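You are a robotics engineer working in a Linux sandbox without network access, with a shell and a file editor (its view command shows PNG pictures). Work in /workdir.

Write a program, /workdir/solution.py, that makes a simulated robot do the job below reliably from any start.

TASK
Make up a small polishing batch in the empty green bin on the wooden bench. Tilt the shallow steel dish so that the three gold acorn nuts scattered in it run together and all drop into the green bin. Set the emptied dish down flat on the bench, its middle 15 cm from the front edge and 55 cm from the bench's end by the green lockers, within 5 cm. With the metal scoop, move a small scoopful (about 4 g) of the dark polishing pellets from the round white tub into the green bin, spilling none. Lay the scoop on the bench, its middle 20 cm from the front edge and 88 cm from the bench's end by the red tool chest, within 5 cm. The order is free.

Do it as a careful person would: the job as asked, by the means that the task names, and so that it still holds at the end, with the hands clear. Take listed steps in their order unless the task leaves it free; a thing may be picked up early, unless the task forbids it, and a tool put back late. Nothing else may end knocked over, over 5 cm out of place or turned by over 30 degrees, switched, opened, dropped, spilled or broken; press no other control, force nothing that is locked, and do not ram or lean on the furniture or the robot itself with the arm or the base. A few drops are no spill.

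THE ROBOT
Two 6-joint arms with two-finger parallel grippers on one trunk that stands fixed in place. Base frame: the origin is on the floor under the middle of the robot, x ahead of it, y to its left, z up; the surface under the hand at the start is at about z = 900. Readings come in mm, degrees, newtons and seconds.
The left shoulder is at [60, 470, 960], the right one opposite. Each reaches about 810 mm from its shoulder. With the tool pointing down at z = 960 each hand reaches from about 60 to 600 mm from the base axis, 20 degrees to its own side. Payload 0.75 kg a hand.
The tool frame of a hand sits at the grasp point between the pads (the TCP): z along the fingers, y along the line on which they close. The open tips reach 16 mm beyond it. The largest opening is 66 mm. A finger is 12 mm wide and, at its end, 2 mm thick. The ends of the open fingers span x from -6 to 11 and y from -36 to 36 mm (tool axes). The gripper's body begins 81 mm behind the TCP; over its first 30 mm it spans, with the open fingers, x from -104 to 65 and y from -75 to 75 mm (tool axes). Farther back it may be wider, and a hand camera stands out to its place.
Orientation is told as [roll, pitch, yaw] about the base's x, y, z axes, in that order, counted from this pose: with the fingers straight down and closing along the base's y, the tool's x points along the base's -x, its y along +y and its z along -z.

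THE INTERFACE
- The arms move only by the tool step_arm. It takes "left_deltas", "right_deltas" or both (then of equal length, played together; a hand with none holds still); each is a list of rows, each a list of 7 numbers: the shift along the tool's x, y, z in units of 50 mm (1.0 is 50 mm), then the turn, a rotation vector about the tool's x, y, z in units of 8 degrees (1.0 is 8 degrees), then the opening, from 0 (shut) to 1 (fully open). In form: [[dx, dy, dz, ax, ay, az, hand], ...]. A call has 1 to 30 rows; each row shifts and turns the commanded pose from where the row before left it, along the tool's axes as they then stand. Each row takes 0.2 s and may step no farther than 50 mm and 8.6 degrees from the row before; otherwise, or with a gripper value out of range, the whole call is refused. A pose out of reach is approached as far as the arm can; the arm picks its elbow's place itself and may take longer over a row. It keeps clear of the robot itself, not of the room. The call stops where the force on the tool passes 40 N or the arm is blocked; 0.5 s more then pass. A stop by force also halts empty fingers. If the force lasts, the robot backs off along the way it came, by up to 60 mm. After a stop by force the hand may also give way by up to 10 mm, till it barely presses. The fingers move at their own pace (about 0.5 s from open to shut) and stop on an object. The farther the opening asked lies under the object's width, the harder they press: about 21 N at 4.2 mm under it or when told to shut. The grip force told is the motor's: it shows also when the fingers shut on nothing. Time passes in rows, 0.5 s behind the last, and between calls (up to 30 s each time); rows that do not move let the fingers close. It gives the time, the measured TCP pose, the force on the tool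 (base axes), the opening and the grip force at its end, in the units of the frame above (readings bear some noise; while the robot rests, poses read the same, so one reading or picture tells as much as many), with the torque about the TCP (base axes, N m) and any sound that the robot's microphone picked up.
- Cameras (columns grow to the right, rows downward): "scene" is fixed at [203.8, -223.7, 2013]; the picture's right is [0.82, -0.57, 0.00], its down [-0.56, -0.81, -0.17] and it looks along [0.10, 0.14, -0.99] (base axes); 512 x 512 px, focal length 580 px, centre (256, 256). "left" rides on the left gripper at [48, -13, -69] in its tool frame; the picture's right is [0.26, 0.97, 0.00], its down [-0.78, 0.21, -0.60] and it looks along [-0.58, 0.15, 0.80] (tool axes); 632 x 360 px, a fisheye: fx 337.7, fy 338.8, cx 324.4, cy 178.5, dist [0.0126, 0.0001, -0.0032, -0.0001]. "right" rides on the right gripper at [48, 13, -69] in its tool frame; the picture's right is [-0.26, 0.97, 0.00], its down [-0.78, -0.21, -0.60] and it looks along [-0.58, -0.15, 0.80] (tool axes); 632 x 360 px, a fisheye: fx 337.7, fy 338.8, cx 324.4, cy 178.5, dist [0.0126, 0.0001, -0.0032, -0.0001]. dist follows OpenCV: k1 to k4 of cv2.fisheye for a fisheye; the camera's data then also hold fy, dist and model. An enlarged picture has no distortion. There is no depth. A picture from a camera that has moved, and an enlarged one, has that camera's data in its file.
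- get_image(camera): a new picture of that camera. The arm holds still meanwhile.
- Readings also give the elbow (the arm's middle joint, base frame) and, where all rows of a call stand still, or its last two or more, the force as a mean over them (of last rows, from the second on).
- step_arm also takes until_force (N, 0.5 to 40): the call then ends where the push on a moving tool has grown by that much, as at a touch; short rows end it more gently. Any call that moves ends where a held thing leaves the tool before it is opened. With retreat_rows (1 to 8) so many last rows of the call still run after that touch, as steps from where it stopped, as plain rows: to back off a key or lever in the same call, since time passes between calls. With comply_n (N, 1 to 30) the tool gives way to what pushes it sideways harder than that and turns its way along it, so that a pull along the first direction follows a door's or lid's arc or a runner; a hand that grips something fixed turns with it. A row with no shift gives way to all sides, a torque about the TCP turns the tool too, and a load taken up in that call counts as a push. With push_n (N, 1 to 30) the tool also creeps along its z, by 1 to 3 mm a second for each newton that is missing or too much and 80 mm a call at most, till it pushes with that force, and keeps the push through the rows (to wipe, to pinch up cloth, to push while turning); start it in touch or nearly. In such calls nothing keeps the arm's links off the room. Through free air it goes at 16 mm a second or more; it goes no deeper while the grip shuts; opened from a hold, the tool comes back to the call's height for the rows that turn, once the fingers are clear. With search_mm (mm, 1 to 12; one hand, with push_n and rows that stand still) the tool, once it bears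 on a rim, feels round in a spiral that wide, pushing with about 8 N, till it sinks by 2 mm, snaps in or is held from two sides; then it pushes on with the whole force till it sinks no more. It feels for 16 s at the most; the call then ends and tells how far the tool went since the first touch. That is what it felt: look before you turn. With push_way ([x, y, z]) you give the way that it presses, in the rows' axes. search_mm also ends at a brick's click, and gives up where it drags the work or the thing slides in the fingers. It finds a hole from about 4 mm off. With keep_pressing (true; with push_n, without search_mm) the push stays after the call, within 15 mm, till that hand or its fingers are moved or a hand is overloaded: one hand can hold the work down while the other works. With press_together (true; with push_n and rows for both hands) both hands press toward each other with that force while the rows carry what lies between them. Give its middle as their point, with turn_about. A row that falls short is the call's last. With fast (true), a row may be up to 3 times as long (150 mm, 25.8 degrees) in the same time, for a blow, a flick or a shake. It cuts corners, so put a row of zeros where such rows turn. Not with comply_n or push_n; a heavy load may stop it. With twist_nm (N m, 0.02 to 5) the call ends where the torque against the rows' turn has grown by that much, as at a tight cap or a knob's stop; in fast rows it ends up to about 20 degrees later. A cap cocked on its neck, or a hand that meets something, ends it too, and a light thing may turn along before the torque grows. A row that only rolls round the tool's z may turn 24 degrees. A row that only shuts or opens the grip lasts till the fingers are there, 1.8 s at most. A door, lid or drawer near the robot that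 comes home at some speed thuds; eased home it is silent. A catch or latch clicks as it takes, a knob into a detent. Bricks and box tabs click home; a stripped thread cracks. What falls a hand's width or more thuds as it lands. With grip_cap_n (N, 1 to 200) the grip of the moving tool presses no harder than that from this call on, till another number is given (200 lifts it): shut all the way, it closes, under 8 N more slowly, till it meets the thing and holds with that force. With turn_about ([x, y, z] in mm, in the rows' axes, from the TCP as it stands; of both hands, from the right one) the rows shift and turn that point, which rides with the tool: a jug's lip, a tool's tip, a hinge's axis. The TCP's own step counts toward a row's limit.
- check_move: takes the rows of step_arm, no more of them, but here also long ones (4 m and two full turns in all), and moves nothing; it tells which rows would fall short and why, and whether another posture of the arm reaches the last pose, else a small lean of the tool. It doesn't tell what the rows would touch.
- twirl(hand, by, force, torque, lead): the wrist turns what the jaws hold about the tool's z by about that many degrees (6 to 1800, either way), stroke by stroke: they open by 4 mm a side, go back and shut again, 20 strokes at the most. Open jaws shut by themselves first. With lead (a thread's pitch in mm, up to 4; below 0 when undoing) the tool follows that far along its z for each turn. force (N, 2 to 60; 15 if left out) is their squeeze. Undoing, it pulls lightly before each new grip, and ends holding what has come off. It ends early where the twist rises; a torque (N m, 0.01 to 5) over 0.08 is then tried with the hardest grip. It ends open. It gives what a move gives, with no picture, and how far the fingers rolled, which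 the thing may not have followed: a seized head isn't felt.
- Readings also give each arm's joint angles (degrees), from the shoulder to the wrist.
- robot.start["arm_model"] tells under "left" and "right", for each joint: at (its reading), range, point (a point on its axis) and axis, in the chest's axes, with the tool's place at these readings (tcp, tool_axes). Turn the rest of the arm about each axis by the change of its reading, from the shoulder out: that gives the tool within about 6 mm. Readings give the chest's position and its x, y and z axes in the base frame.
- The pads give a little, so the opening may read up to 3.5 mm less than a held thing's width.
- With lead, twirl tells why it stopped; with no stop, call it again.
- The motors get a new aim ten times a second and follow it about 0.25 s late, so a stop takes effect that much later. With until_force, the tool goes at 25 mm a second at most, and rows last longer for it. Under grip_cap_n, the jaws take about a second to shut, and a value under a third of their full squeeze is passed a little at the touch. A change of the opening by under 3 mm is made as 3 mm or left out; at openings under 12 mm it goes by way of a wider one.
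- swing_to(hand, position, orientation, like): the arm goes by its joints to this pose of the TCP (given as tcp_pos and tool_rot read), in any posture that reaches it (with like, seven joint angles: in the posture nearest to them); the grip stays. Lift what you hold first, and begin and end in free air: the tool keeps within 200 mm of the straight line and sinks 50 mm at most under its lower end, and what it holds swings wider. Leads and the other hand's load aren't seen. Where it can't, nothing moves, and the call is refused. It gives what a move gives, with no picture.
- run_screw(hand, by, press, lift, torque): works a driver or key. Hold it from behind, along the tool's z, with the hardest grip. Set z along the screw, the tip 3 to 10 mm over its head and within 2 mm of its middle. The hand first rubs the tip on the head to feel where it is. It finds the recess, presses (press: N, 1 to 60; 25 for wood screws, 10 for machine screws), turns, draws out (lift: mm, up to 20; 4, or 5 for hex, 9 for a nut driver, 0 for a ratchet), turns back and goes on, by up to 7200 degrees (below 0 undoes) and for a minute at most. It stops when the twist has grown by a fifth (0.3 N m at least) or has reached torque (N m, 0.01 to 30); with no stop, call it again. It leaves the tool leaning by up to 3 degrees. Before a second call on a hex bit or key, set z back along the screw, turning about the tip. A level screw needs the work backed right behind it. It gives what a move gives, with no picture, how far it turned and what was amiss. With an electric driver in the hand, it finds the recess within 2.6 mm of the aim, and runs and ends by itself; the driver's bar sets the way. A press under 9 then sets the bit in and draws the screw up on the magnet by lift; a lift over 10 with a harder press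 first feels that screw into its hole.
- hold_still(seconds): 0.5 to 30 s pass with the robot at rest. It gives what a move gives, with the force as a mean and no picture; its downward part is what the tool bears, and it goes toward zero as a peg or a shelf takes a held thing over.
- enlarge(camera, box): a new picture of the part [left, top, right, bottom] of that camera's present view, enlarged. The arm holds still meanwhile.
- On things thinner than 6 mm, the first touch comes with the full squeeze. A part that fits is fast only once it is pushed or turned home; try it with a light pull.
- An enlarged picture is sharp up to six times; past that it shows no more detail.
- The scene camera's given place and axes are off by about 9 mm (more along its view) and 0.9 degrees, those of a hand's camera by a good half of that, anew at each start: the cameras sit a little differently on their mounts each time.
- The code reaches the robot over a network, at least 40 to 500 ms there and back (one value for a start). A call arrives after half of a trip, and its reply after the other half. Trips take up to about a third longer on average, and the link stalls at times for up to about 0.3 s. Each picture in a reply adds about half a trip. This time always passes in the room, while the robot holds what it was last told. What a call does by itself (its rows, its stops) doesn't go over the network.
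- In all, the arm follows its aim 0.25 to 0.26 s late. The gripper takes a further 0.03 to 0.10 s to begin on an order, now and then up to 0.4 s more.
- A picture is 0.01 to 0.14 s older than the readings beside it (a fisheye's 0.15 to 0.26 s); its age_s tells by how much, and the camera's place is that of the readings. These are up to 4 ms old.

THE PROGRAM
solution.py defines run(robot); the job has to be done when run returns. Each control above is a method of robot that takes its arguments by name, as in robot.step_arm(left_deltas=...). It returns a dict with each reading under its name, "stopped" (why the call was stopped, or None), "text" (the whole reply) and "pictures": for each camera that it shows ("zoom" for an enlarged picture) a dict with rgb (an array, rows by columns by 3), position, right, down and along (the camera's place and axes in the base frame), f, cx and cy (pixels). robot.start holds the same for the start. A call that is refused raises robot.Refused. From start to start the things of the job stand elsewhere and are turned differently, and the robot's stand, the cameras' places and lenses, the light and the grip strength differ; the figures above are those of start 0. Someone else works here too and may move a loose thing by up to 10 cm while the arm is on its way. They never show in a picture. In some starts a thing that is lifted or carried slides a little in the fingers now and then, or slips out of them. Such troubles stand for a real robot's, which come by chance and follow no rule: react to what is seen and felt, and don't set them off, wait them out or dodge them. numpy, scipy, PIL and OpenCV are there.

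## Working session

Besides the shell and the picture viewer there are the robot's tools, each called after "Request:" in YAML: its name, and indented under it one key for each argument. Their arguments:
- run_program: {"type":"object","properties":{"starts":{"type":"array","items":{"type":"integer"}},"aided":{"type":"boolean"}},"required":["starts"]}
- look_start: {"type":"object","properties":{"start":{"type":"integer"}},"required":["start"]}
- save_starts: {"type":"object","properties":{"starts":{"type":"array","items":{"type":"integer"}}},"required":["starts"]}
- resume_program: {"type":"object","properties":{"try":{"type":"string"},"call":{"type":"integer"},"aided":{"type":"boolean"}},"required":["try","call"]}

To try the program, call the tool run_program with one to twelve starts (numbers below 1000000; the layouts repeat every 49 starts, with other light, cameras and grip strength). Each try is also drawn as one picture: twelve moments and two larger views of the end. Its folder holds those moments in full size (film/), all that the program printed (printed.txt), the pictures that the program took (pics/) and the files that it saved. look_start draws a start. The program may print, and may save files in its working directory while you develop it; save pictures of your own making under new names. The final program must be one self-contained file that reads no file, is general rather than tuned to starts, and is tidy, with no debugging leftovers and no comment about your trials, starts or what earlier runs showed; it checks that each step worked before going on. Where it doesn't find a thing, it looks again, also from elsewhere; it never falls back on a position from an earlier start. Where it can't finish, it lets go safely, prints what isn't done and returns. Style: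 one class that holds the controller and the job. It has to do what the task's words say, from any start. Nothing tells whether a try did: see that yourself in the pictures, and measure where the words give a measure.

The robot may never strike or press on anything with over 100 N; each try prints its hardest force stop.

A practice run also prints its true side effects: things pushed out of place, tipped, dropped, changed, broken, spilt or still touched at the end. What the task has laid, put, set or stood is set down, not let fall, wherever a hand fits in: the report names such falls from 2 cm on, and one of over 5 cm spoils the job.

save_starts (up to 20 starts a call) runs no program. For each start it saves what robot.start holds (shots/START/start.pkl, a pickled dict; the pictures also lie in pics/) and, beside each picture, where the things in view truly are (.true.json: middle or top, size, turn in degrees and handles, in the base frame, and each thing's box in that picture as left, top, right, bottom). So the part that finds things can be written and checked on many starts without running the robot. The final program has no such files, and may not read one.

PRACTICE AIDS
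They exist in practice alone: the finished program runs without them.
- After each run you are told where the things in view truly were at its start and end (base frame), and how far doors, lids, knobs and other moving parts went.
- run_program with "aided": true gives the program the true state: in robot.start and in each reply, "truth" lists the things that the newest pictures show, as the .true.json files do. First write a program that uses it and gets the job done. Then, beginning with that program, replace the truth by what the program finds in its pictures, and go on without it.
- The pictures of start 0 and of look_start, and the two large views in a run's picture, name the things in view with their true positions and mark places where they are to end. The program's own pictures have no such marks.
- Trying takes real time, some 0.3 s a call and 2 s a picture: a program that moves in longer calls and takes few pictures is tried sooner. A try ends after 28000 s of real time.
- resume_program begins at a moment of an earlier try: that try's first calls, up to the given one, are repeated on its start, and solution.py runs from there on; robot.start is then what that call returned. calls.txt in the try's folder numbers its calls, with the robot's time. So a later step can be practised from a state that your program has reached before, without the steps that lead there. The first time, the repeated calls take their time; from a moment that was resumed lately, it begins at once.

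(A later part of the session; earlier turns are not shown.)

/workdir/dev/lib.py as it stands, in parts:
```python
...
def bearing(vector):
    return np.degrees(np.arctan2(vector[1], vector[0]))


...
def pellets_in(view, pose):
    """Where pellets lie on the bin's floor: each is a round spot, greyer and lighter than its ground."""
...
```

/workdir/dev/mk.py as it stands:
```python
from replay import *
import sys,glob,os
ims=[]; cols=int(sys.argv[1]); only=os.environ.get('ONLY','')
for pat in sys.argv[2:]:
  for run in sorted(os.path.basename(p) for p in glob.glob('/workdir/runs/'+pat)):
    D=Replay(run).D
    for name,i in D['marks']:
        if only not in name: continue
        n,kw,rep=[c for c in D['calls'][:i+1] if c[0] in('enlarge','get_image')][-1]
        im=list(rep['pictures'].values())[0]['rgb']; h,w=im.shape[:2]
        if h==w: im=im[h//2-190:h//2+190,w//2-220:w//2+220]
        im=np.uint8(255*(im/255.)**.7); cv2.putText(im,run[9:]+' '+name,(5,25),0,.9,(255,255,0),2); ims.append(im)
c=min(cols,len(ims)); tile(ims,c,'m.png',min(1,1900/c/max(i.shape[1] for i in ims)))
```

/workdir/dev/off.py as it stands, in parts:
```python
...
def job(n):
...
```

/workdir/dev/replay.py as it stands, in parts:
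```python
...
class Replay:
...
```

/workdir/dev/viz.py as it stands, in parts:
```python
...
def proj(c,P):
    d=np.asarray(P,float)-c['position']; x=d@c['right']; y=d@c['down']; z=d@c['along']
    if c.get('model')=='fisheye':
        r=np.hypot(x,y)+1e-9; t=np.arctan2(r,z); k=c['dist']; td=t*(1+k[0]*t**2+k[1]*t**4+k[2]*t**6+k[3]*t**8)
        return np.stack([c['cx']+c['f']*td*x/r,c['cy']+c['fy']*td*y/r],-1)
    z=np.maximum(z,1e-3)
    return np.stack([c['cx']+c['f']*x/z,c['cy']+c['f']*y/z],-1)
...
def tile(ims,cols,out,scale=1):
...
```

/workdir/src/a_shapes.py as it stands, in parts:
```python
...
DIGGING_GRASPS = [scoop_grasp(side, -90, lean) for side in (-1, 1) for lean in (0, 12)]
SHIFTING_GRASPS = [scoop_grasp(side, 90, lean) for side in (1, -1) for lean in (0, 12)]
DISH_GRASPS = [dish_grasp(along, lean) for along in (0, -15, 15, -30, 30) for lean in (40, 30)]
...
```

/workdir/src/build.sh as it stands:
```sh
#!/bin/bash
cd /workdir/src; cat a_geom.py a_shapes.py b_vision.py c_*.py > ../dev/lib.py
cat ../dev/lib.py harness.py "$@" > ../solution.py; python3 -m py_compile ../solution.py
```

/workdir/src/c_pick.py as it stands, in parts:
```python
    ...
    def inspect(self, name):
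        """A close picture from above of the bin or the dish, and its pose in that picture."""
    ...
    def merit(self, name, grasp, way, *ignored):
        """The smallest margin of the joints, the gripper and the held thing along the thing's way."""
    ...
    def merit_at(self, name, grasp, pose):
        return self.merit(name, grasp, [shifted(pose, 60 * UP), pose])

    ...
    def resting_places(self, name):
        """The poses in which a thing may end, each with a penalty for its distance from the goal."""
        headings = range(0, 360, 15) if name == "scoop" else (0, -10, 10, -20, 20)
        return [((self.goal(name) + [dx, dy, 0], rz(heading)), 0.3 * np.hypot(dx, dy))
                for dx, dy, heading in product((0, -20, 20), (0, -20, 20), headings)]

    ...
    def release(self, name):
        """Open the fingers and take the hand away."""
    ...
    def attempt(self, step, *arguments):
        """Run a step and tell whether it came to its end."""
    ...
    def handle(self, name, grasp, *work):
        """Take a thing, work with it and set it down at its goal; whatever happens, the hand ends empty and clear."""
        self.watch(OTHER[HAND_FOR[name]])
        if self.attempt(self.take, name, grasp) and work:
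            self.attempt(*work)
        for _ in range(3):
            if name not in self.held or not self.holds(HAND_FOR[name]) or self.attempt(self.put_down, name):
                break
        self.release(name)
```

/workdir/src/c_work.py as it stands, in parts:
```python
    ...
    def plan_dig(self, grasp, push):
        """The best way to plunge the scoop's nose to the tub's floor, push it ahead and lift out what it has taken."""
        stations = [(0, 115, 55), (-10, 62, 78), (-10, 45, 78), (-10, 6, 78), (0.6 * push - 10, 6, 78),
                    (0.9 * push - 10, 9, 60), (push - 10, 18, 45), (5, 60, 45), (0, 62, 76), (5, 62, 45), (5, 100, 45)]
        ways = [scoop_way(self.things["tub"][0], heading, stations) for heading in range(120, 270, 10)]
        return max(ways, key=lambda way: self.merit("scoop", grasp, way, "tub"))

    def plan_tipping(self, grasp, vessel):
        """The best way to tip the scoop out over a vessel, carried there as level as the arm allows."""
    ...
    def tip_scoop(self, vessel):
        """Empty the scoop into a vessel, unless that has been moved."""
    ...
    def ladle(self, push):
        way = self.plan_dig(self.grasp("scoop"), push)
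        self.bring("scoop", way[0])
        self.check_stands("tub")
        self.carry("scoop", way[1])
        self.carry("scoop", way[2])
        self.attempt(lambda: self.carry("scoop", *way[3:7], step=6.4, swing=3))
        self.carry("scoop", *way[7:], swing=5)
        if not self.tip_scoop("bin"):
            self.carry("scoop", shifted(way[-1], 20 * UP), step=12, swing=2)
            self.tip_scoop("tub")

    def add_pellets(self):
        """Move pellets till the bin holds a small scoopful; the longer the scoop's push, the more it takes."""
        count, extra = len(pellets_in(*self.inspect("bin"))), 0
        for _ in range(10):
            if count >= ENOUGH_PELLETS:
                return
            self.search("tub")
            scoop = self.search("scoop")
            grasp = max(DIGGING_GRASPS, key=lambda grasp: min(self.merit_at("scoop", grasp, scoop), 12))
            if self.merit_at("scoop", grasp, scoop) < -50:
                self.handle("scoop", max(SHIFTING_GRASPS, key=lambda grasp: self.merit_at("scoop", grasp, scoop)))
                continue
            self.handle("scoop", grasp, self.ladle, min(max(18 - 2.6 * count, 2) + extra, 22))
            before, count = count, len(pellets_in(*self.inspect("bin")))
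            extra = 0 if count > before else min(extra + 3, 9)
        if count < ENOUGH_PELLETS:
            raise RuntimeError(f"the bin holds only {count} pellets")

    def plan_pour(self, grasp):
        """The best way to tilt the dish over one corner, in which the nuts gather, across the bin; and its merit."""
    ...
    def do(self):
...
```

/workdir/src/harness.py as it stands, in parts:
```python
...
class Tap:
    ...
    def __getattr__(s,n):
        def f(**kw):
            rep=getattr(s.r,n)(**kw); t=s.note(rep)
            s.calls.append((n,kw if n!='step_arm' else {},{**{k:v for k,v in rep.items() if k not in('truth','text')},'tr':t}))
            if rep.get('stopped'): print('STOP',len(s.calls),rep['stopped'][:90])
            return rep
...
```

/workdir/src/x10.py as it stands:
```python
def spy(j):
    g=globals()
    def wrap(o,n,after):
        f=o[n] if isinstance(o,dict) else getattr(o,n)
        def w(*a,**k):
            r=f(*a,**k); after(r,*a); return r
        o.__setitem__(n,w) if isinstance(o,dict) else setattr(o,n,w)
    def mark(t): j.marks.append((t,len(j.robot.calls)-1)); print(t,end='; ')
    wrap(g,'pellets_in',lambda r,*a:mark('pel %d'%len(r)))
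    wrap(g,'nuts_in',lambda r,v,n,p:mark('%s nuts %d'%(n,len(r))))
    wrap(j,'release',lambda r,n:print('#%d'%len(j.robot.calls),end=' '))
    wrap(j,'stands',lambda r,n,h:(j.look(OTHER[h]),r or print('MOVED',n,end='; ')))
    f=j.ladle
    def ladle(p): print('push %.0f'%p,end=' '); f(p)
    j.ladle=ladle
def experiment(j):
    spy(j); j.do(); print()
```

```bash
cd /workdir/src; python3 - <<'EOF'
s=open('c_pick.py').read()
s=s.replace('''        """Take a thing, work with it and set it down at its goal; whatever happens, the hand ends empty and clear."""
''','''        """Take a thing, work with it, set it down at its goal and clear the hand; tells whether the work was done."""
''')
s=s.replace('''        if self.attempt(self.take, name, grasp) and work:
            self.attempt(*work)
''','''        done = self.attempt(self.take, name, grasp) and (not work or self.attempt(*work))
''')
s=s.replace('''                break
        self.release(name)
''','''                break
        self.release(name)
        return done
''')
open('c_pick.py','w').write(s)
s=open('c_work.py').read()
s=s.replace('''            self.tip_scoop("tub")
''','''            self.tip_scoop("tub")
            raise RuntimeError("the bin has been moved")
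''')
s=s.replace('''                continue
            self.handle("scoop", grasp, self.ladle, min(max(18 - 2.6 * count, 2) + extra, 22))
            before, count = count, len(pellets_in(*self.inspect("bin")))
            extra = 0 if count > before else min(extra + 3, 9)
''','''                continue
            done = self.handle("scoop", grasp, self.ladle, min(max(18 - 2.6 * count, 2) + extra, 22))
            before, count = count, len(pellets_in(*self.inspect("bin")))
            extra = 0 if count > before else min(extra + 3 * done, 9)
''')
open('c_work.py','w').write(s)
open('x10.py','w').write('''def spy(j):
    g=globals()
    def wrap(o,n,after):
        f=o[n] if isinstance(o,dict) else getattr(o,n)
        def w(*a,**k):
            r=f(*a,**k); after(r,*a); return r
        o.__setitem__(n,w) if isinstance(o,dict) else setattr(o,n,w)
    def mark(t): j.marks.append((t,len(j.robot.calls)-1)); print(t,end='; ')
    wrap(g,'pellets_in',lambda r,*a:mark('pel %d'%len(r)))
    wrap(g,'nuts_in',lambda r,v,n,p:mark('%s nuts %d'%(n,len(r))))
    wrap(j,'release',lambda r,n:print('#%d'%len(j.robot.calls),end=' '))
    f=j.ladle
    def ladle(p): print('push %.0f'%p,end=' '); f(p)
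    j.ladle=ladle
def experiment(j):
    spy(j); j.do(); print()
''')
s=open('harness.py').read()
s=s.replace("if rep.get('stopped'): print('STOP',len(s.calls),rep['stopped'][:90])","if rep.get('stopped') and 'as much as was asked' not in rep['stopped']: print('STOP',len(s.calls),rep['stopped'][11:70])")
open('harness.py','w').write(s)
EOF
./build.sh x10.py; cd ../dev; cat > p7.py <<'EOF'
from off import *
import time,sys
for n in range(int(sys.argv[1]),int(sys.argv[2])):
    j=job(n); t=time.time(); s=j.things['scoop']
    pick=[j.merit_at('scoop',g,s) for g in DIGGING_GRASPS]; g=DIGGING_GRASPS[int(np.argmax(np.minimum(pick,12)))]
    sh=max(j.merit_at('scoop',g,s) for g in SHIFTING_GRASPS)
    w=j.plan_dig(g,18); m=j.merit('scoop',g,w,'tub'); w2=j.plan_tipping(g,'bin'); m2=j.merit('scoop',g,w2,'bin'); w4=j.plan_tipping(g,'tub'); m4=j.merit('scoop',g,w4,'tub')
    hd=lambda p:bearing(p[1][:,1])-90; pit=lambda p:-np.degrees(np.arcsin(p[1][2,0]))
    tr=j.merit('scoop',g,[w[-1],w2[0]],'tub','bin')
    rp=max(j.resting_places('scoop'),key=lambda o:min(j.merit_at('scoop',g,o[0]),25)-o[1]); rm=j.merit_at('scoop',g,rp[0])
    d=j.things['dish']; dg=max(DISH_GRASPS,key=lambda g:min(j.merit_at('dish',g,d),j.plan_pour(g)[0])-.05*abs(g[0][0])); dm=j.merit_at('dish',dg,d); m3,w3=j.plan_pour(dg)
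    dp=max(j.resting_places('dish'),key=lambda o:min(j.merit_at('dish',dg,o[0]),25)-o[1])
    print(n,np.round(pick).astype(int),round(sh),'dig',round(m),round(hd(w[0])%360),'dump',round(m2),round(hd(w2[0])%360),round(pit(w2[0])),'back',round(m4),'tr',round(tr),'rest',round(rm),round(rp[1]),'| dish',round(dm),round(j.merit('dish',dg,w3,'bin')),round(bearing(w3[0][1][:,0])-140),round(j.merit_at('dish',dg,dp[0])),round(dp[1]),'%.0f'%(time.time()-t))
EOF
(python3 p7.py 0 25 > /tmp/a.txt & python3 p7.py 25 49 > /tmp/b.txt; wait); cat /tmp/a.txt /tmp/b.txt
```

```text
0 [44 40 47 29] 48 dig 32 170 dump 12 210 55 back 21 tr 12 rest 27 0 | dish 23 13 -120 23 0 0
1 [41 26 44 43] 17 dig 32 170 dump 17 210 60 back 14 tr 17 rest 25 0 | dish 23 9 -110 30 0 0
2 [-12 -16   0 -12] 0 dig 32 170 dump 10 210 65 back 15 tr 10 rest 20 0 | dish 12 10 -110 18 0 0
3 [47 35 48 40] 30 dig 32 170 dump 10 230 50 back 21 tr 16 rest 32 0 | dish 22 9 -120 25 0 0
4 [47  3 46 41] 44 dig 32 160 dump 14 220 60 back 22 tr 18 rest 29 0 | dish 23 8 -110 23 0 0
5 [ 17 -16  47  41] 15 dig 32 170 dump 14 220 65 back 21 tr 23 rest 20 0 | dish 14 9 -110 20 0 0
6 [25 25 25 25] 25 dig 19 200 dump 6 220 70 back 11 tr 6 rest 30 0 | dish 12 9 -100 18 0 0
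7 [48 42 46 44] 48 dig 32 160 dump 10 210 60 back 23 tr 13 rest 39 0 | dish 20 10 -110 28 0 0
8 [16 23 14 10] 47 dig 19 150 dump 15 210 60 back 25 tr 15 rest 22 0 | dish 19 9 -110 27 0 0
9 [32 10 36 46] 44 dig 32 160 dump 9 220 60 back 22 tr 17 rest 37 0 | dish 17 12 -110 24 0 0
10 [46 35 47 43] 39 dig 32 170 dump 6 220 70 back 13 tr 6 rest 29 0 | dish 14 10 -110 20 0 0
11 [36 32 31 24] 44 dig 32 160 dump 15 180 45 back 20 tr 15 rest 38 0 | dish 28 9 -120 27 0 0
12 [44  3 45 46] 46 dig 21 150 dump 15 200 60 back 28 tr 15 rest 29 0 | dish 23 11 -120 30 0 0
13 [43 40 45 42] 46 dig 32 160 dump 14 210 60 back 26 tr 14 rest 46 0 | dish 23 7 -110 23 0 0
14 [-16 -16  10  47] 34 dig 29 130 dump 9 180 45 back 29 tr 9 rest 26 0 | dish 23 11 -120 30 0 0
15 [46 32 47 40] 6 dig 27 190 dump 20 210 70 back 19 tr 23 rest 38 0 | dish 17 15 -110 24 0 0
16 [-102 -101 -103 -113] -16 dig 28 180 dump 10 230 50 back 11 tr 10 rest 36 0 | dish 23 15 -120 30 0 0
17 [27 27 27 22] 27 dig 32 160 dump 11 210 45 back 27 tr 11 rest 27 0 | dish 28 15 -120 27 0 0
18 [42  3 42 40] 42 dig 32 190 dump 6 220 70 back 12 tr 6 rest 32 0 | dish 12 10 -110 18 0 0
19 [-107 -106 -107 -108] 42 dig 28 170 dump 10 220 55 back 21 tr 10 rest 38 0 | dish 25 15 -120 32 0 0
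20 [46 35 47 44] 42 dig 32 160 dump 16 210 70 back 27 tr 18 rest 27 0 | dish 17 12 -110 24 0 0
21 [ -1  -2 -11 -16] 0 dig 32 170 dump 10 210 55 back 17 tr 12 rest 10 6 | dish 19 0 -110 23 8 0
22 [7 7 7 7] 7 dig 32 160 dump 17 210 55 back 26 tr 17 rest 30 8 | dish 25 10 -110 32 0 0
23 [48 35 43 35] 20 dig 32 160 dump 13 210 60 back 24 tr 13 rest 37 0 | dish 19 11 -110 27 0 0
24 [48 46 48 46] 48 dig 32 150 dump 11 220 55 back 32 tr 11 rest 43 0 | dish 19 7 -110 27 0 0
25 [  0 -16   0   0] 0 dig 0 140 dump 13 210 60 back 20 tr 10 rest 7 0 | dish 19 11 -110 27 0 0
26 [43 32 45 47] 47 dig 32 160 dump 11 210 60 back 32 tr 11 rest 38 0 | dish 19 10 -110 27 0 0
27 [ -4 -16  35  41] 8 dig 32 170 dump 10 200 70 back 18 tr 17 rest 33 0 | dish 17 8 -110 18 0 0
28 [41 38 45 38] 46 dig 7 150 dump 15 220 60 back 12 tr 8 rest 20 0 | dish 17 9 -140 18 0 0
29 [44 36 37 28] 1 dig 0 150 dump 10 210 65 back 13 tr 9 rest 25 0 | dish 17 9 -120 18 0 0
30 [ 13  17  11 -12] 44 dig 28 150 dump 14 210 60 back 35 tr 14 rest 25 0 | dish 23 8 -110 30 0 0
31 [ 20 -16  46  42] 18 dig 32 160 dump 10 210 60 back 22 tr 13 rest 29 0 | dish 20 10 -110 28 0 0
32 [12  3 12 12] 12 dig 13 140 dump 12 210 55 back 27 tr 12 rest 22 0 | dish 22 7 -110 25 0 0
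33 [-107 -106 -107 -108] 45 dig 4 220 dump 9 230 65 back 11 tr 21 rest 39 0 | dish 17 13 -110 24 0 0
34 [44 30 46 40] 6 dig 0 150 dump 17 210 65 back 16 tr 2 rest 40 0 | dish 18 0 -100 25 0 0
35 [41 36 38 22] 47 dig 32 160 dump 11 210 45 back 27 tr 11 rest 46 0 | dish 28 15 -120 27 0 0
36 [43 33 44 50] 50 dig 31 180 dump 19 210 65 back 15 tr 23 rest 27 0 | dish 17 13 -110 24 0 0
37 [19 19 19 19] 19 dig 32 160 dump 9 210 50 back 26 tr 9 rest 27 0 | dish 25 15 -120 32 0 0
38 [ 12  17  10 -12] 41 dig 32 160 dump 11 210 45 back 25 tr 11 rest 27 0 | dish 28 15 -120 27 0 0
39 [0 0 0 0] 0 dig 25 180 dump 13 210 70 back 13 tr 13 rest 29 6 | dish 14 11 -110 20 0 0
40 [43 28 46 41] -100 dig 9 160 dump 17 210 70 back 12 tr 18 rest 40 0 | dish 17 6 -110 24 0 0
41 [43 39 38 30] 47 dig 32 160 dump 12 220 60 back 25 tr 12 rest 30 0 | dish 16 9 -120 20 0 0
42 [36 45 32 26] 47 dig 32 180 dump 12 210 55 back 16 tr 12 rest 36 0 | dish 17 9 -110 24 0 0
43 [36 44 32 27] 46 dig 32 190 dump 13 210 70 back 12 tr 13 rest 39 0 | dish 14 11 -110 20 0 0
44 [33 41 30 25] 46 dig 32 160 dump 8 220 60 back 30 tr 17 rest 29 0 | dish 19 13 -110 27 0 0
45 [ 23  30  -4 -16] 0 dig 32 160 dump 15 210 45 back 21 tr 15 rest 9 6 | dish 28 12 -120 27 0 0
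46 [47 38 47 48] 47 dig 32 160 dump 12 220 55 back 30 tr 13 rest 27 0 | dish 19 10 -110 27 0 0
47 [-108 -108 -108 -109] 43 dig 28 170 dump 24 220 55 back 17 tr 24 rest 32 0 | dish 25 15 -120 32 0 0
48 [44 41 42 35] 48 dig 32 180 dump 6 220 70 back 12 tr 6 rest 38 0 | dish 12 16 -110 18 0 0
```

Request:
run_program:
  starts: [16,48,6,33,21,2,34,39]
  aided: true

```text
start 16: the program ran to its end; ended at 282 s after 140 calls; force stops 0; side effects: none; picture: runs/030_start16/film.png
truly, at the start (base frame, mm): parts dish middle [470.0, 150.0, 912.0], turned 0.0 degrees; finished bin middle [429.0, -19.0, 930.0], turned 95.0 degrees; tarnished acorn nut middle [440.0, 170.0, 919.0], turned 0.0 degrees; tarnished acorn nut middle [470.0, 125.0, 919.0], turned 0.0 degrees; tarnished acorn nut middle [500.0, 170.0, 919.0], turned 0.0 degrees; main bench top top [730.0, -250.0, 900.0], turned -90.0 degrees; flour scoop middle [573.0, -457.0, 921.0], turned 86.0 degrees; tub of tumbling media middle [470.0, -190.0, 940.0], turned 0.0 degrees; relay drawer middle [490.0, 483.0, 767.0], slid to 0.0 (shut 0.0, open 304.0); hex bolt middle [630.0, 650.0, 924.0], turned 17.0 degrees
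truly, at the end (base frame, mm): parts dish middle [481.0, 243.0, 912.0], turned 10.0 degrees; finished bin middle [428.0, -32.0, 930.0], turned 97.0 degrees; tarnished acorn nut middle [406.0, -4.0, 919.0], turned 40.0 degrees; tarnished acorn nut middle [423.0, -28.0, 917.0], turned -2.0 degrees; tarnished acorn nut middle [484.0, -43.0, 919.0], turned 173.0 degrees; main bench top top [730.0, -250.0, 900.0], turned -90.0 degrees; flour scoop middle [530.0, -422.0, 921.0], turned 45.0 degrees; tub of tumbling media middle [475.0, -181.0, 940.0], turned -1.0 degrees
truly, parts that move: relay drawer slides from 0 (shut) to 304 (open) mm: 0 at the start, 0 to 0 on the way, 0 at the end; idle screw turns from 0 (shut) to 180 (open) degrees: 0 at the start, 0 to 0 on the way, 0 at the end; bearing drawer slides from 0 (shut) to 304 (open) mm: 0 at the start, 0 to 0 on the way, 0 at the end; choke knob slides from 0 (shut) to 15 (open) mm: -0 at the start, -0 to -0 on the way, -0 at the end; fuse drawer slides from 0 (shut) to 304 (open) mm: 0 at the start, 0 to 0 on the way, 0 at the end; voltage dial turns from 0 (shut) to 180 (open) degrees: 0 at the start, 0 to 0 on the way, 0 at the end; supply switch turns from 0 (shut) to 50 (open) degrees: -0 at the start, -0 to -0 on the way, -0 at the end
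pel 0; push 18 #86 pel 10; dish nuts 3; #128 dish nuts 0; bin nuts 3;

start 48: the program ran to its end; ended at 424 s after 218 calls; force stops 0; side effects: none; picture: runs/030_start48/film.png
truly, at the start (base frame, mm): parts dish middle [470.0, 250.0, 912.0], turned 0.0 degrees; finished bin middle [470.0, 80.0, 930.0], turned 90.0 degrees; tarnished acorn nut middle [440.0, 270.0, 919.0], turned 0.0 degrees; tarnished acorn nut middle [470.0, 225.0, 919.0], turned 0.0 degrees; tarnished acorn nut middle [500.0, 270.0, 919.0], turned 0.0 degrees; main bench top top [730.0, -150.0, 900.0], turned -90.0 degrees; flour scoop middle [438.0, -337.0, 921.0], turned 41.0 degrees; tub of tumbling media middle [405.0, -88.0, 940.0], turned -93.0 degrees; idle screw middle [649.0, -300.0, 970.0], turned to 0.0 degrees (shut 0.0, open 180.0); bearing drawer middle [490.0, -394.0, 767.0], slid to 0.0 (shut 0.0, open 304.0); used spark plug middle [690.0, 470.0, 944.0], turned 0.0 degrees; sooty spark plug middle [690.0, 430.0, 944.0], turned 0.0 degrees; new spark plug middle [690.0, 510.0, 944.0], turned 0.0 degrees; relay drawer middle [490.0, 583.0, 767.0], slid to 0.0 (shut 0.0, open 304.0)
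truly, at the end (base frame, mm): parts dish middle [479.0, 347.0, 912.0], turned 20.0 degrees; finished bin middle [466.0, 64.0, 930.0], turned 87.0 degrees; tarnished acorn nut middle [409.0, 95.0, 919.0], turned 142.0 degrees; tarnished acorn nut middle [518.0, 25.0, 917.0], turned 161.0 degrees; tarnished acorn nut middle [459.0, 38.0, 917.0], turned 57.0 degrees; main bench top top [730.0, -150.0, 900.0], turned -90.0 degrees; flour scoop middle [529.0, -311.0, 921.0], turned -150.0 degrees; tub of tumbling media middle [405.0, -88.0, 940.0], turned -93.0 degrees
truly, parts that move: idle screw turns from 0 (shut) to 180 (open) degrees: 0 at the start, 0 to 0 on the way, 0 at the end; bearing drawer slides from 0 (shut) to 304 (open) mm: 0 at the start, 0 to 0 on the way, 0 at the end; relay drawer slides from 0 (shut) to 304 (open) mm: 0 at the start, 0 to 0 on the way, 0 at the end; choke knob slides from 0 (shut) to 15 (open) mm: -0 at the start, -0 to -0 on the way, -0 at the end; fuse drawer slides from 0 (shut) to 304 (open) mm: 0 at the start, 0 to 0 on the way, 0 at the end; supply switch turns from 0 (shut) to 50 (open) degrees: -0 at the start, -0 to -0 on the way, -0 at the end
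pel 0; push 18 STOP 66 row 8 (right hand): the held thing left the tool; the comma
Interrupted: the scoop is not in the hand
#70 pel 0; push 18 #118 pel 1; push 15 #164 pel 8; dish nuts 3; #206 dish nuts 0; bin nuts 3;

start 6: the program ran to its end; ended at 620 s after 320 calls; force stops 1, the hardest at 40 N; side effects: none; picture: runs/030_start6/film.png
truly, at the start (base frame, mm): parts dish middle [470.0, 250.0, 912.0], turned 0.0 degrees; finished bin middle [470.0, 80.0, 930.0], turned 90.0 degrees; tarnished acorn nut middle [440.0, 270.0, 919.0], turned 0.0 degrees; tarnished acorn nut middle [470.0, 225.0, 919.0], turned 0.0 degrees; tarnished acorn nut middle [500.0, 270.0, 919.0], turned 0.0 degrees; main bench top top [730.0, -150.0, 900.0], turned -90.0 degrees; flour scoop middle [532.0, -316.0, 921.0], turned 179.0 degrees; tub of tumbling media middle [479.0, -96.0, 940.0], turned -79.0 degrees; idle screw middle [649.0, -300.0, 970.0], turned to 0.0 degrees (shut 0.0, open 180.0); bearing drawer middle [490.0, -394.0, 767.0], slid to 0.0 (shut 0.0, open 304.0); used spark plug middle [690.0, 470.0, 944.0], turned 0.0 degrees; sooty spark plug middle [690.0, 430.0, 944.0], turned 0.0 degrees; new spark plug middle [690.0, 510.0, 944.0], turned 0.0 degrees; relay drawer middle [490.0, 583.0, 767.0], slid to 0.0 (shut 0.0, open 304.0)
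truly, at the end (base frame, mm): parts dish middle [482.0, 349.0, 912.0], turned 20.0 degrees; finished bin middle [470.0, 73.0, 930.0], turned 92.0 degrees; tarnished acorn nut middle [415.0, 64.0, 919.0], turned -17.0 degrees; tarnished acorn nut middle [476.0, 62.0, 917.0], turned -154.0 degrees; tarnished acorn nut middle [489.0, 105.0, 919.0], turned 105.0 degrees; main bench top top [730.0, -150.0, 900.0], turned -90.0 degrees; flour scoop middle [528.0, -316.0, 921.0], turned -180.0 degrees; tub of tumbling media middle [479.0, -96.0, 940.0], turned -79.0 degrees
truly, parts that move: idle screw turns from 0 (shut) to 180 (open) degrees: 0 at the start, 0 to 0.2 on the way, 0.2 at the end; bearing drawer slides from 0 (shut) to 304 (open) mm: 0 at the start, 0 to 0 on the way, 0 at the end; relay drawer slides from 0 (shut) to 304 (open) mm: 0 at the start, 0 to 0 on the way, 0 at the end; choke knob slides from 0 (shut) to 15 (open) mm: -0 at the start, -0 to -0 on the way, -0 at the end; fuse drawer slides from 0 (shut) to 304 (open) mm: 0 at the start, 0 to 0 on the way, 0 at the end; supply switch turns from 0 (shut) to 50 (open) degrees: -0 at the start, -0 to -0 on the way, -0 at the end; voltage dial turns from 0 (shut) to 180 (open) degrees: 0 at the start, 0 to 0 on the way, 0 at the end
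pel 0; push 18 #87 pel 6; push 2 STOP 128 row 11 (right hand): the arm was blocked; the commanded pos
Interrupted: the scoop was stopped on its way
#138 pel 6; push 5 #187 pel 6; push 8 STOP 224 row 8 (right hand): the force on the tool passed its limit 
Interrupted: the scoop was stopped on its way
STOP 230 row 21 (right hand): the arm was blocked; the commanded pos
#235 pel 8; dish nuts 3; #277 dish nuts 0; bin nuts 3; #318

start 33: the program ran to its end; ended at 800 s after 348 calls; force stops 0; side effects: none; picture: runs/030_start33/film.png
truly, at the start (base frame, mm): parts dish middle [470.0, 200.0, 912.0], turned 0.0 degrees; finished bin middle [470.0, 30.0, 930.0], turned 90.0 degrees; tarnished acorn nut middle [440.0, 220.0, 919.0], turned 0.0 degrees; tarnished acorn nut middle [470.0, 175.0, 919.0], turned 0.0 degrees; tarnished acorn nut middle [500.0, 220.0, 919.0], turned 0.0 degrees; main bench top top [730.0, -200.0, 900.0], turned -90.0 degrees; flour scoop middle [456.0, -397.0, 921.0], turned 99.0 degrees; tub of tumbling media middle [475.0, -123.0, 940.0], turned 180.0 degrees; idle screw middle [649.0, -350.0, 970.0], turned to 0.0 degrees (shut 0.0, open 180.0); bearing drawer middle [490.0, -444.0, 767.0], slid to 0.0 (shut 0.0, open 304.0); carburettor top middle [700.0, -350.0, 1025.0], turned -90.0 degrees; relay drawer middle [490.0, 533.0, 767.0], slid to 0.0 (shut 0.0, open 304.0); new spark plug middle [690.0, 460.0, 944.0], turned 0.0 degrees
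truly, at the end (base frame, mm): parts dish middle [469.0, 295.0, 912.0], turned 20.0 degrees; finished bin middle [470.0, 20.0, 930.0], turned 94.0 degrees; tarnished acorn nut middle [426.0, 3.0, 922.0], turned 5.0 degrees; tarnished acorn nut middle [464.0, 22.0, 921.0], turned 73.0 degrees; tarnished acorn nut middle [514.0, 35.0, 919.0], turned 46.0 degrees; main bench top top [730.0, -200.0, 900.0], turned -90.0 degrees; flour scoop middle [514.0, -357.0, 921.0], turned -180.0 degrees; tub of tumbling media middle [475.0, -123.0, 940.0], turned 180.0 degrees
truly, parts that move: idle screw turns from 0 (shut) to 180 (open) degrees: 0 at the start, 0 to 0 on the way, 0 at the end; bearing drawer slides from 0 (shut) to 304 (open) mm: 0 at the start, 0 to 0 on the way, 0 at the end; relay drawer slides from 0 (shut) to 304 (open) mm: 0 at the start, 0 to 0 on the way, 0 at the end; choke knob slides from 0 (shut) to 15 (open) mm: -0 at the start, -0 to -0 on the way, -0 at the end; fuse drawer slides from 0 (shut) to 304 (open) mm: 0 at the start, 0 to 0 on the way, 0 at the end; supply switch turns from 0 (shut) to 50 (open) degrees: -0 at the start, -0 to -0 on the way, -0 at the end; voltage dial turns from 0 (shut) to 180 (open) degrees: 0 at the start, 0 to 0 on the way, 0 at the end
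pel 0; Interrupted: the scoop has been moved
#66 push 18 #109 pel 5; push 5 #156 pel 5; push 8 #202 pel 5; push 11 #248 pel 5; push 14 #294 pel 10; dish nuts 3; #336 dish nuts 0; bin nuts 3;

start 21: the program ran to its end; ended at 445 s after 235 calls; force stops 0; side effects: none; picture: runs/030_start21/film.png
truly, at the start (base frame, mm): parts dish middle [370.0, 200.0, 912.0], turned 0.0 degrees; finished bin middle [370.0, 30.0, 930.0], turned 90.0 degrees; tarnished acorn nut middle [340.0, 220.0, 919.0], turned 0.0 degrees; tarnished acorn nut middle [370.0, 175.0, 919.0], turned 0.0 degrees; tarnished acorn nut middle [400.0, 220.0, 919.0], turned 0.0 degrees; main bench top top [630.0, -200.0, 900.0], turned -90.0 degrees; flour scoop middle [410.0, -384.0, 921.0], turned -27.0 degrees; tub of tumbling media middle [297.0, -134.0, 940.0], turned 2.0 degrees; idle screw middle [549.0, -350.0, 970.0], turned to 0.0 degrees (shut 0.0, open 180.0); carburettor top middle [600.0, -350.0, 1025.0], turned -90.0 degrees; new spark plug middle [590.0, 460.0, 944.0], turned 0.0 degrees; used spark plug middle [590.0, 420.0, 944.0], turned 0.0 degrees; horn fuse middle [600.0, -514.0, 937.0], turned -90.0 degrees; choke knob middle [628.0, -388.0, 998.0], slid to -0.0 (shut 0.0, open 15.0); sooty spark plug middle [590.0, 380.0, 944.0], turned 0.0 degrees; lamp fuse middle [600.0, -560.0, 937.0], turned -90.0 degrees
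truly, at the end (base frame, mm): parts dish middle [338.0, 297.0, 912.0], turned -9.0 degrees; finished bin middle [369.0, 32.0, 930.0], turned 90.0 degrees; tarnished acorn nut middle [316.0, 54.0, 917.0], turned 81.0 degrees; tarnished acorn nut middle [400.0, 70.0, 917.0], turned -130.0 degrees; tarnished acorn nut middle [365.0, 68.0, 919.0], turned -180.0 degrees; main bench top top [630.0, -200.0, 900.0], turned -90.0 degrees; flour scoop middle [380.0, -366.0, 921.0], turned 180.0 degrees; tub of tumbling media middle [297.0, -134.0, 940.0], turned 2.0 degrees
truly, parts that move: idle screw turns from 0 (shut) to 180 (open) degrees: 0 at the start, 0 to 0 on the way, 0 at the end; choke knob slides from 0 (shut) to 15 (open) mm: -0 at the start, -0 to -0 on the way, -0 at the end; remote button slides from 0 (shut) to 5 (open) mm: -0 at the start, -0 to -0 on the way, -0 at the end; fuse drawer slides from 0 (shut) to 304 (open) mm: 0 at the start, 0 to 0 on the way, 0 at the end; supply switch turns from 0 (shut) to 50 (open) degrees: -0 at the start, -0 to -0 on the way, -0 at the end; bearing drawer slides from 0 (shut) to 304 (open) mm: 0 at the start, 0 to 0 on the way, 0 at the end; bleeder vent button slides from 0 (shut) to 5 (open) mm: -0 at the start, -0 to -0 on the way, -0 at the end; vacuum brake bleeder needle turns from 0 (shut) to 270 (open) degrees: -0 at the start, -0 to -0 on the way, -0 at the end
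pel 0; Interrupted: the scoop has been moved
#59 pel 0; push 18 #108 pel 2; push 13 #156 pel 10; dish nuts 3; STOP 184 row 6 (left hand): the held thing left the tool; the comman
Interrupted: the dish is not in the hand
#187 dish nuts 3; #225 dish nuts 0; bin nuts 3;

start 2: the program ran to its end; ended at 524 s after 241 calls; force stops 0; side effects: none; picture: runs/030_start2/film.png
truly, at the start (base frame, mm): parts dish middle [470.0, 250.0, 912.0], turned 0.0 degrees; finished bin middle [418.0, 83.0, 930.0], turned -77.0 degrees; tarnished acorn nut middle [440.0, 270.0, 919.0], turned 0.0 degrees; tarnished acorn nut middle [470.0, 225.0, 919.0], turned 0.0 degrees; tarnished acorn nut middle [500.0, 270.0, 919.0], turned 0.0 degrees; main bench top top [730.0, -150.0, 900.0], turned -90.0 degrees; flour scoop middle [511.0, -379.0, 921.0], turned -41.0 degrees; tub of tumbling media middle [456.0, -106.0, 940.0], turned 85.0 degrees; idle screw middle [649.0, -300.0, 970.0], turned to 0.0 degrees (shut 0.0, open 180.0); bearing drawer middle [490.0, -394.0, 767.0], slid to 0.0 (shut 0.0, open 304.0); used spark plug middle [690.0, 470.0, 944.0], turned 0.0 degrees; new spark plug middle [690.0, 510.0, 944.0], turned 0.0 degrees; relay drawer middle [490.0, 583.0, 767.0], slid to 0.0 (shut 0.0, open 304.0); sooty spark plug middle [690.0, 430.0, 944.0], turned 0.0 degrees
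truly, at the end (base frame, mm): parts dish middle [482.0, 343.0, 912.0], turned 20.0 degrees; finished bin middle [417.0, 68.0, 930.0], turned -75.0 degrees; tarnished acorn nut middle [366.0, 29.0, 919.0], turned -103.0 degrees; tarnished acorn nut middle [433.0, 67.0, 919.0], turned 18.0 degrees; tarnished acorn nut middle [401.0, 38.0, 919.0], turned -60.0 degrees; main bench top top [730.0, -150.0, 900.0], turned -90.0 degrees; flour scoop middle [529.0, -311.0, 921.0], turned -136.0 degrees; tub of tumbling media middle [456.0, -106.0, 940.0], turned 85.0 degrees
truly, parts that move: idle screw turns from 0 (shut) to 180 (open) degrees: 0 at the start, 0 to 0 on the way, 0 at the end; bearing drawer slides from 0 (shut) to 304 (open) mm: 0 at the start, 0 to 0 on the way, 0 at the end; relay drawer slides from 0 (shut) to 304 (open) mm: 0 at the start, 0 to 0 on the way, 0 at the end; choke knob slides from 0 (shut) to 15 (open) mm: -0 at the start, -0 to -0 on the way, -0 at the end; fuse drawer slides from 0 (shut) to 304 (open) mm: 0 at the start, 0 to 0 on the way, 0 at the end; supply switch turns from 0 (shut) to 50 (open) degrees: -0 at the start, -0 to -0 on the way, -0 at the end
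pel 0; STOP 64 row 6 (right hand): the held thing left the tool; the comma
Interrupted: the scoop is not in the hand
#68 pel 1; push 15 #114 pel 2; Interrupted: the scoop was not found
Not done: moving the pellets
dish nuts 3; #193 dish nuts 0; bin nuts 3; Interrupted: the scoop was not found
Not done: laying the scoop in its place

start 34: the program ran to its end; ended at 291 s after 140 calls; force stops 0; side effects: none; picture: runs/030_start34/film.png
truly, at the start (base frame, mm): parts dish middle [470.0, 200.0, 912.0], turned 0.0 degrees; finished bin middle [471.0, 19.0, 930.0], turned 88.0 degrees; tarnished acorn nut middle [440.0, 220.0, 919.0], turned 0.0 degrees; tarnished acorn nut middle [470.0, 175.0, 919.0], turned 0.0 degrees; tarnished acorn nut middle [500.0, 220.0, 919.0], turned 0.0 degrees; main bench top top [730.0, -200.0, 900.0], turned -90.0 degrees; flour scoop middle [442.0, -418.0, 921.0], turned -99.0 degrees; tub of tumbling media middle [470.0, -140.0, 940.0], turned 0.0 degrees; idle screw middle [649.0, -350.0, 970.0], turned to 0.0 degrees (shut 0.0, open 180.0); bearing drawer middle [490.0, -444.0, 767.0], slid to 0.0 (shut 0.0, open 304.0); carburettor top middle [700.0, -350.0, 1025.0], turned -90.0 degrees; relay drawer middle [490.0, 533.0, 767.0], slid to 0.0 (shut 0.0, open 304.0); new spark plug middle [690.0, 460.0, 944.0], turned 0.0 degrees; used spark plug middle [690.0, 420.0, 944.0], turned 0.0 degrees
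truly, at the end (base frame, mm): parts dish middle [467.0, 303.0, 912.0], turned 21.0 degrees; finished bin middle [470.0, 10.0, 930.0], turned 93.0 degrees; tarnished acorn nut middle [423.0, -24.0, 917.0], turned 64.0 degrees; tarnished acorn nut middle [430.0, 13.0, 919.0], turned -85.0 degrees; tarnished acorn nut middle [526.0, -19.0, 919.0], turned 84.0 degrees; main bench top top [730.0, -200.0, 900.0], turned -90.0 degrees; flour scoop middle [521.0, -364.0, 921.0], turned -150.0 degrees; tub of tumbling media middle [470.0, -140.0, 940.0], turned 0.0 degrees
truly, parts that move: idle screw turns from 0 (shut) to 180 (open) degrees: 0 at the start, 0 to 0 on the way, 0 at the end; bearing drawer slides from 0 (shut) to 304 (open) mm: 0 at the start, 0 to 0 on the way, 0 at the end; relay drawer slides from 0 (shut) to 304 (open) mm: 0 at the start, 0 to 0 on the way, 0 at the end; choke knob slides from 0 (shut) to 15 (open) mm: -0 at the start, -0 to -0 on the way, -0 at the end; fuse drawer slides from 0 (shut) to 304 (open) mm: 0 at the start, 0 to 0 on the way, 0 at the end; supply switch turns from 0 (shut) to 50 (open) degrees: -0 at the start, -0 to -0 on the way, -0 at the end; voltage dial turns from 0 (shut) to 180 (open) degrees: 0 at the start, 0 to 0 on the way, 0 at the end
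pel 0; push 18 #86 pel 8; dish nuts 3; #128 dish nuts 0; bin nuts 3;

start 39: the program ran to its end; ended at 409 s after 214 calls; force stops 0; side effects: none; picture: runs/030_start39/film.png
truly, at the start (base frame, mm): parts dish middle [420.0, 250.0, 912.0], turned 0.0 degrees; finished bin middle [420.0, 80.0, 930.0], turned 90.0 degrees; tarnished acorn nut middle [390.0, 270.0, 919.0], turned 0.0 degrees; tarnished acorn nut middle [420.0, 225.0, 919.0], turned 0.0 degrees; tarnished acorn nut middle [450.0, 270.0, 919.0], turned 0.0 degrees; main bench top top [680.0, -150.0, 900.0], turned -90.0 degrees; flour scoop middle [437.0, -280.0, 921.0], turned -154.0 degrees; tub of tumbling media middle [420.0, -90.0, 940.0], turned 0.0 degrees; idle screw middle [599.0, -300.0, 970.0], turned to 0.0 degrees (shut 0.0, open 180.0); used spark plug middle [640.0, 470.0, 944.0], turned 0.0 degrees; new spark plug middle [640.0, 510.0, 944.0], turned 0.0 degrees; sooty spark plug middle [640.0, 430.0, 944.0], turned 0.0 degrees; horn fuse middle [650.0, -464.0, 937.0], turned -90.0 degrees; lamp fuse middle [650.0, -510.0, 937.0], turned -90.0 degrees; carburettor top middle [650.0, -300.0, 1025.0], turned -90.0 degrees; fan fuse middle [650.0, -556.0, 937.0], turned -90.0 degrees
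truly, at the end (base frame, mm): parts dish middle [428.0, 347.0, 912.0], turned 20.0 degrees; finished bin middle [420.0, 72.0, 930.0], turned 92.0 degrees; tarnished acorn nut middle [360.0, 49.0, 919.0], turned -44.0 degrees; tarnished acorn nut middle [401.0, 61.0, 919.0], turned 18.0 degrees; tarnished acorn nut middle [450.0, 36.0, 917.0], turned -77.0 degrees; main bench top top [680.0, -150.0, 900.0], turned -90.0 degrees; flour scoop middle [473.0, -310.0, 921.0], turned -150.0 degrees; tub of tumbling media middle [420.0, -90.0, 940.0], turned 0.0 degrees
truly, parts that move: idle screw turns from 0 (shut) to 180 (open) degrees: 0 at the start, 0 to 0 on the way, 0 at the end; bearing drawer slides from 0 (shut) to 304 (open) mm: 0 at the start, 0 to 0 on the way, 0 at the end; choke knob slides from 0 (shut) to 15 (open) mm: -0 at the start, -0 to -0 on the way, -0 at the end; fuse drawer slides from 0 (shut) to 304 (open) mm: 0 at the start, 0 to 0 on the way, 0 at the end; supply switch turns from 0 (shut) to 50 (open) degrees: -0 at the start, -0 to -0 on the way, -0 at the end; relay drawer slides from 0 (shut) to 304 (open) mm: 0 at the start, 0 to 0 on the way, 0 at the end; voltage dial turns from 0 (shut) to 180 (open) degrees: 0 at the start, 0 to 0 on the way, 0 at the end
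pel 0; Interrupted: the scoop has been moved
#64 pel 1; push 15 #113 pel 2; push 13 #160 pel 16; dish nuts 3; #202 dish nuts 0; bin nuts 3;
```

```bash
cd /workdir/dev; python3 - <<'EOF'
import pickle,glob
for p in sorted(glob.glob('/workdir/runs/030*'))+sorted(glob.glob('/workdir/runs/029*')):
    D=pickle.load(open(p+'/log.pkl','rb')); s=D['state']; t=D['start']['truth']; t=t['things'] if isinstance(t,dict) else t
    top=[x for x in t if x['name']=='main bench top'][0]['top']
    print(p[14:],round(s['front']-top[0]+400),round(s['ends']['left']-top[1]-1050),round(s['ends']['right']-top[1]+1050),s['mount']['scene'].round(1))
EOF
rm -f m.png; ONLY=pel python3 mk.py 5 030_start39 030_start2 030_start21 030_start16 030_start34 030_start48
```

```text
030_start16 -5 -7 -7 [  0.4 -12.5  18.7  -0.2   0.4   0.5]
030_start2 5 -1 11 [ 2.4 13.6  0.1  0.3  0.   1.4]
030_start21 -47 -3 3 [ -2.4 -14.4   6.5   0.8   1.8   0.1]
030_start33 -11 -1 5 [-0.2 -5.3 17.8  0.2 -0.4 -0.2]
030_start34 -13 -7 -3 [  1.1 -12.8   1.8   0.1   0.9  -1.7]
030_start39 -9 -1 3 [-1.2  0.7 -2.2  0.5  0.7 -0.1]
030_start48 -5 -5 7 [-14.5   0.2 -10.1   0.4  -0.1  -1.6]
030_start6 1 -1 5 [  6.2 -15.4  15.2   0.4  -0.3  -0.1]
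029_start16 -5 -1 -7 [  1.7 -12.5  22.6  -0.2   0.5   0.4]
029_start24 -3 -5 3 [-13.1   5.8   0.4   0.1  -0.3  -0.1]
029_start33 -11 -1 5 [-1.6 -6.8 18.6  0.3 -0.5 -0.2]
029_start48 -7 5 5 [-9.4 -8.   2.2  1.   0.2 -1.6]
029_start6 -1 7 3 [  5.4 -32.   28.2   1.3  -0.4  -0.2]
029_start7 5 -3 11 [-2.7  9.5 -1.3 -1.2  0.3  0.7]
```

View /workdir/dev/m.png

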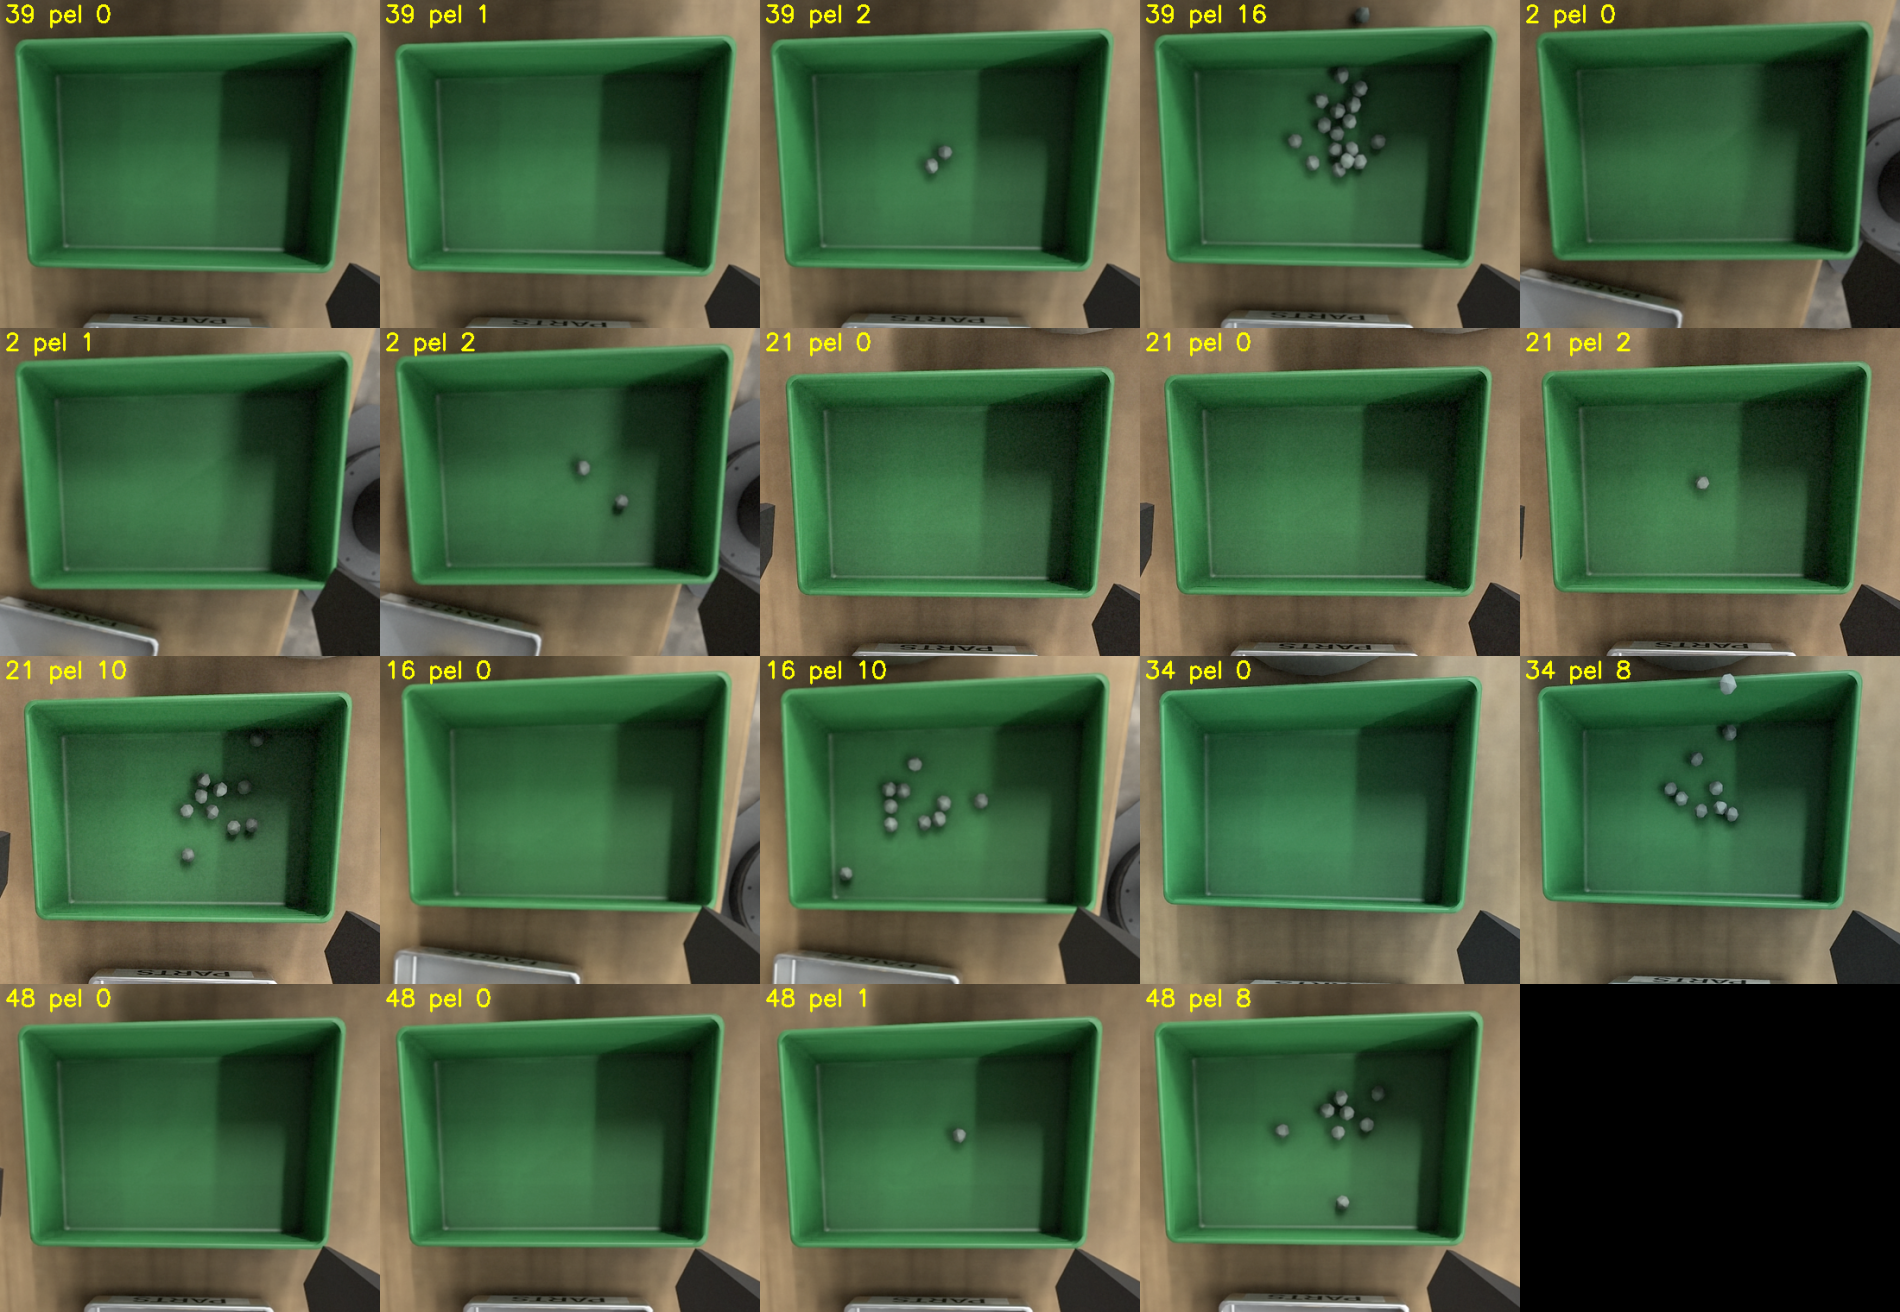

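```bash
cd /workdir/dev; cat > k11.py <<'EOF'
# last scene zoom around the bin in each run
from replay import *
import sys,glob,os
ims=[]
for pat in sys.argv[2:]:
  for run in sorted(os.path.basename(p) for p in glob.glob('/workdir/runs/'+pat)):
    D=Replay(run).D; best=None
    for n,kw,rep in D['calls'][35:]:
        if n=='enlarge' and kw['camera']=='scene':
            p=rep['pictures']['zoom']; t=rep['tr'].get('finished bin')
            if t:
                from viz import proj
                if np.abs(proj(p,t[0]['centre'])-256).max()<45: best=p['rgb']
    im=np.uint8(255*(best/255.)**.7); cv2.putText(im,run[1:].replace('_start',':'),(5,25),0,.9,(255,255,0),2); ims.append(im)
tile(ims,int(sys.argv[1]),'m.png',.9)
EOF
rm -f m.png; python3 k11.py 4 '030*' 029_start7 029_start24 029_start33 026_start9; cp m.png m2.png; python3 mk.py 4 '028*'
```

```text
Traceback (most recent call last):
  File "/workdir/dev/k11.py", line 14, in <module>
    im=np.uint8(255*(best/255.)**.7); cv2.putText(im,run[1:].replace('_start',':'),(5,25),0,.9,(255,255,0),2); ims.append(im)
                     ~~~~^~~~~
TypeError: unsupported operand type(s) for /: 'NoneType' and 'float'
cp: cannot stat 'm.png': No such file or directory
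```

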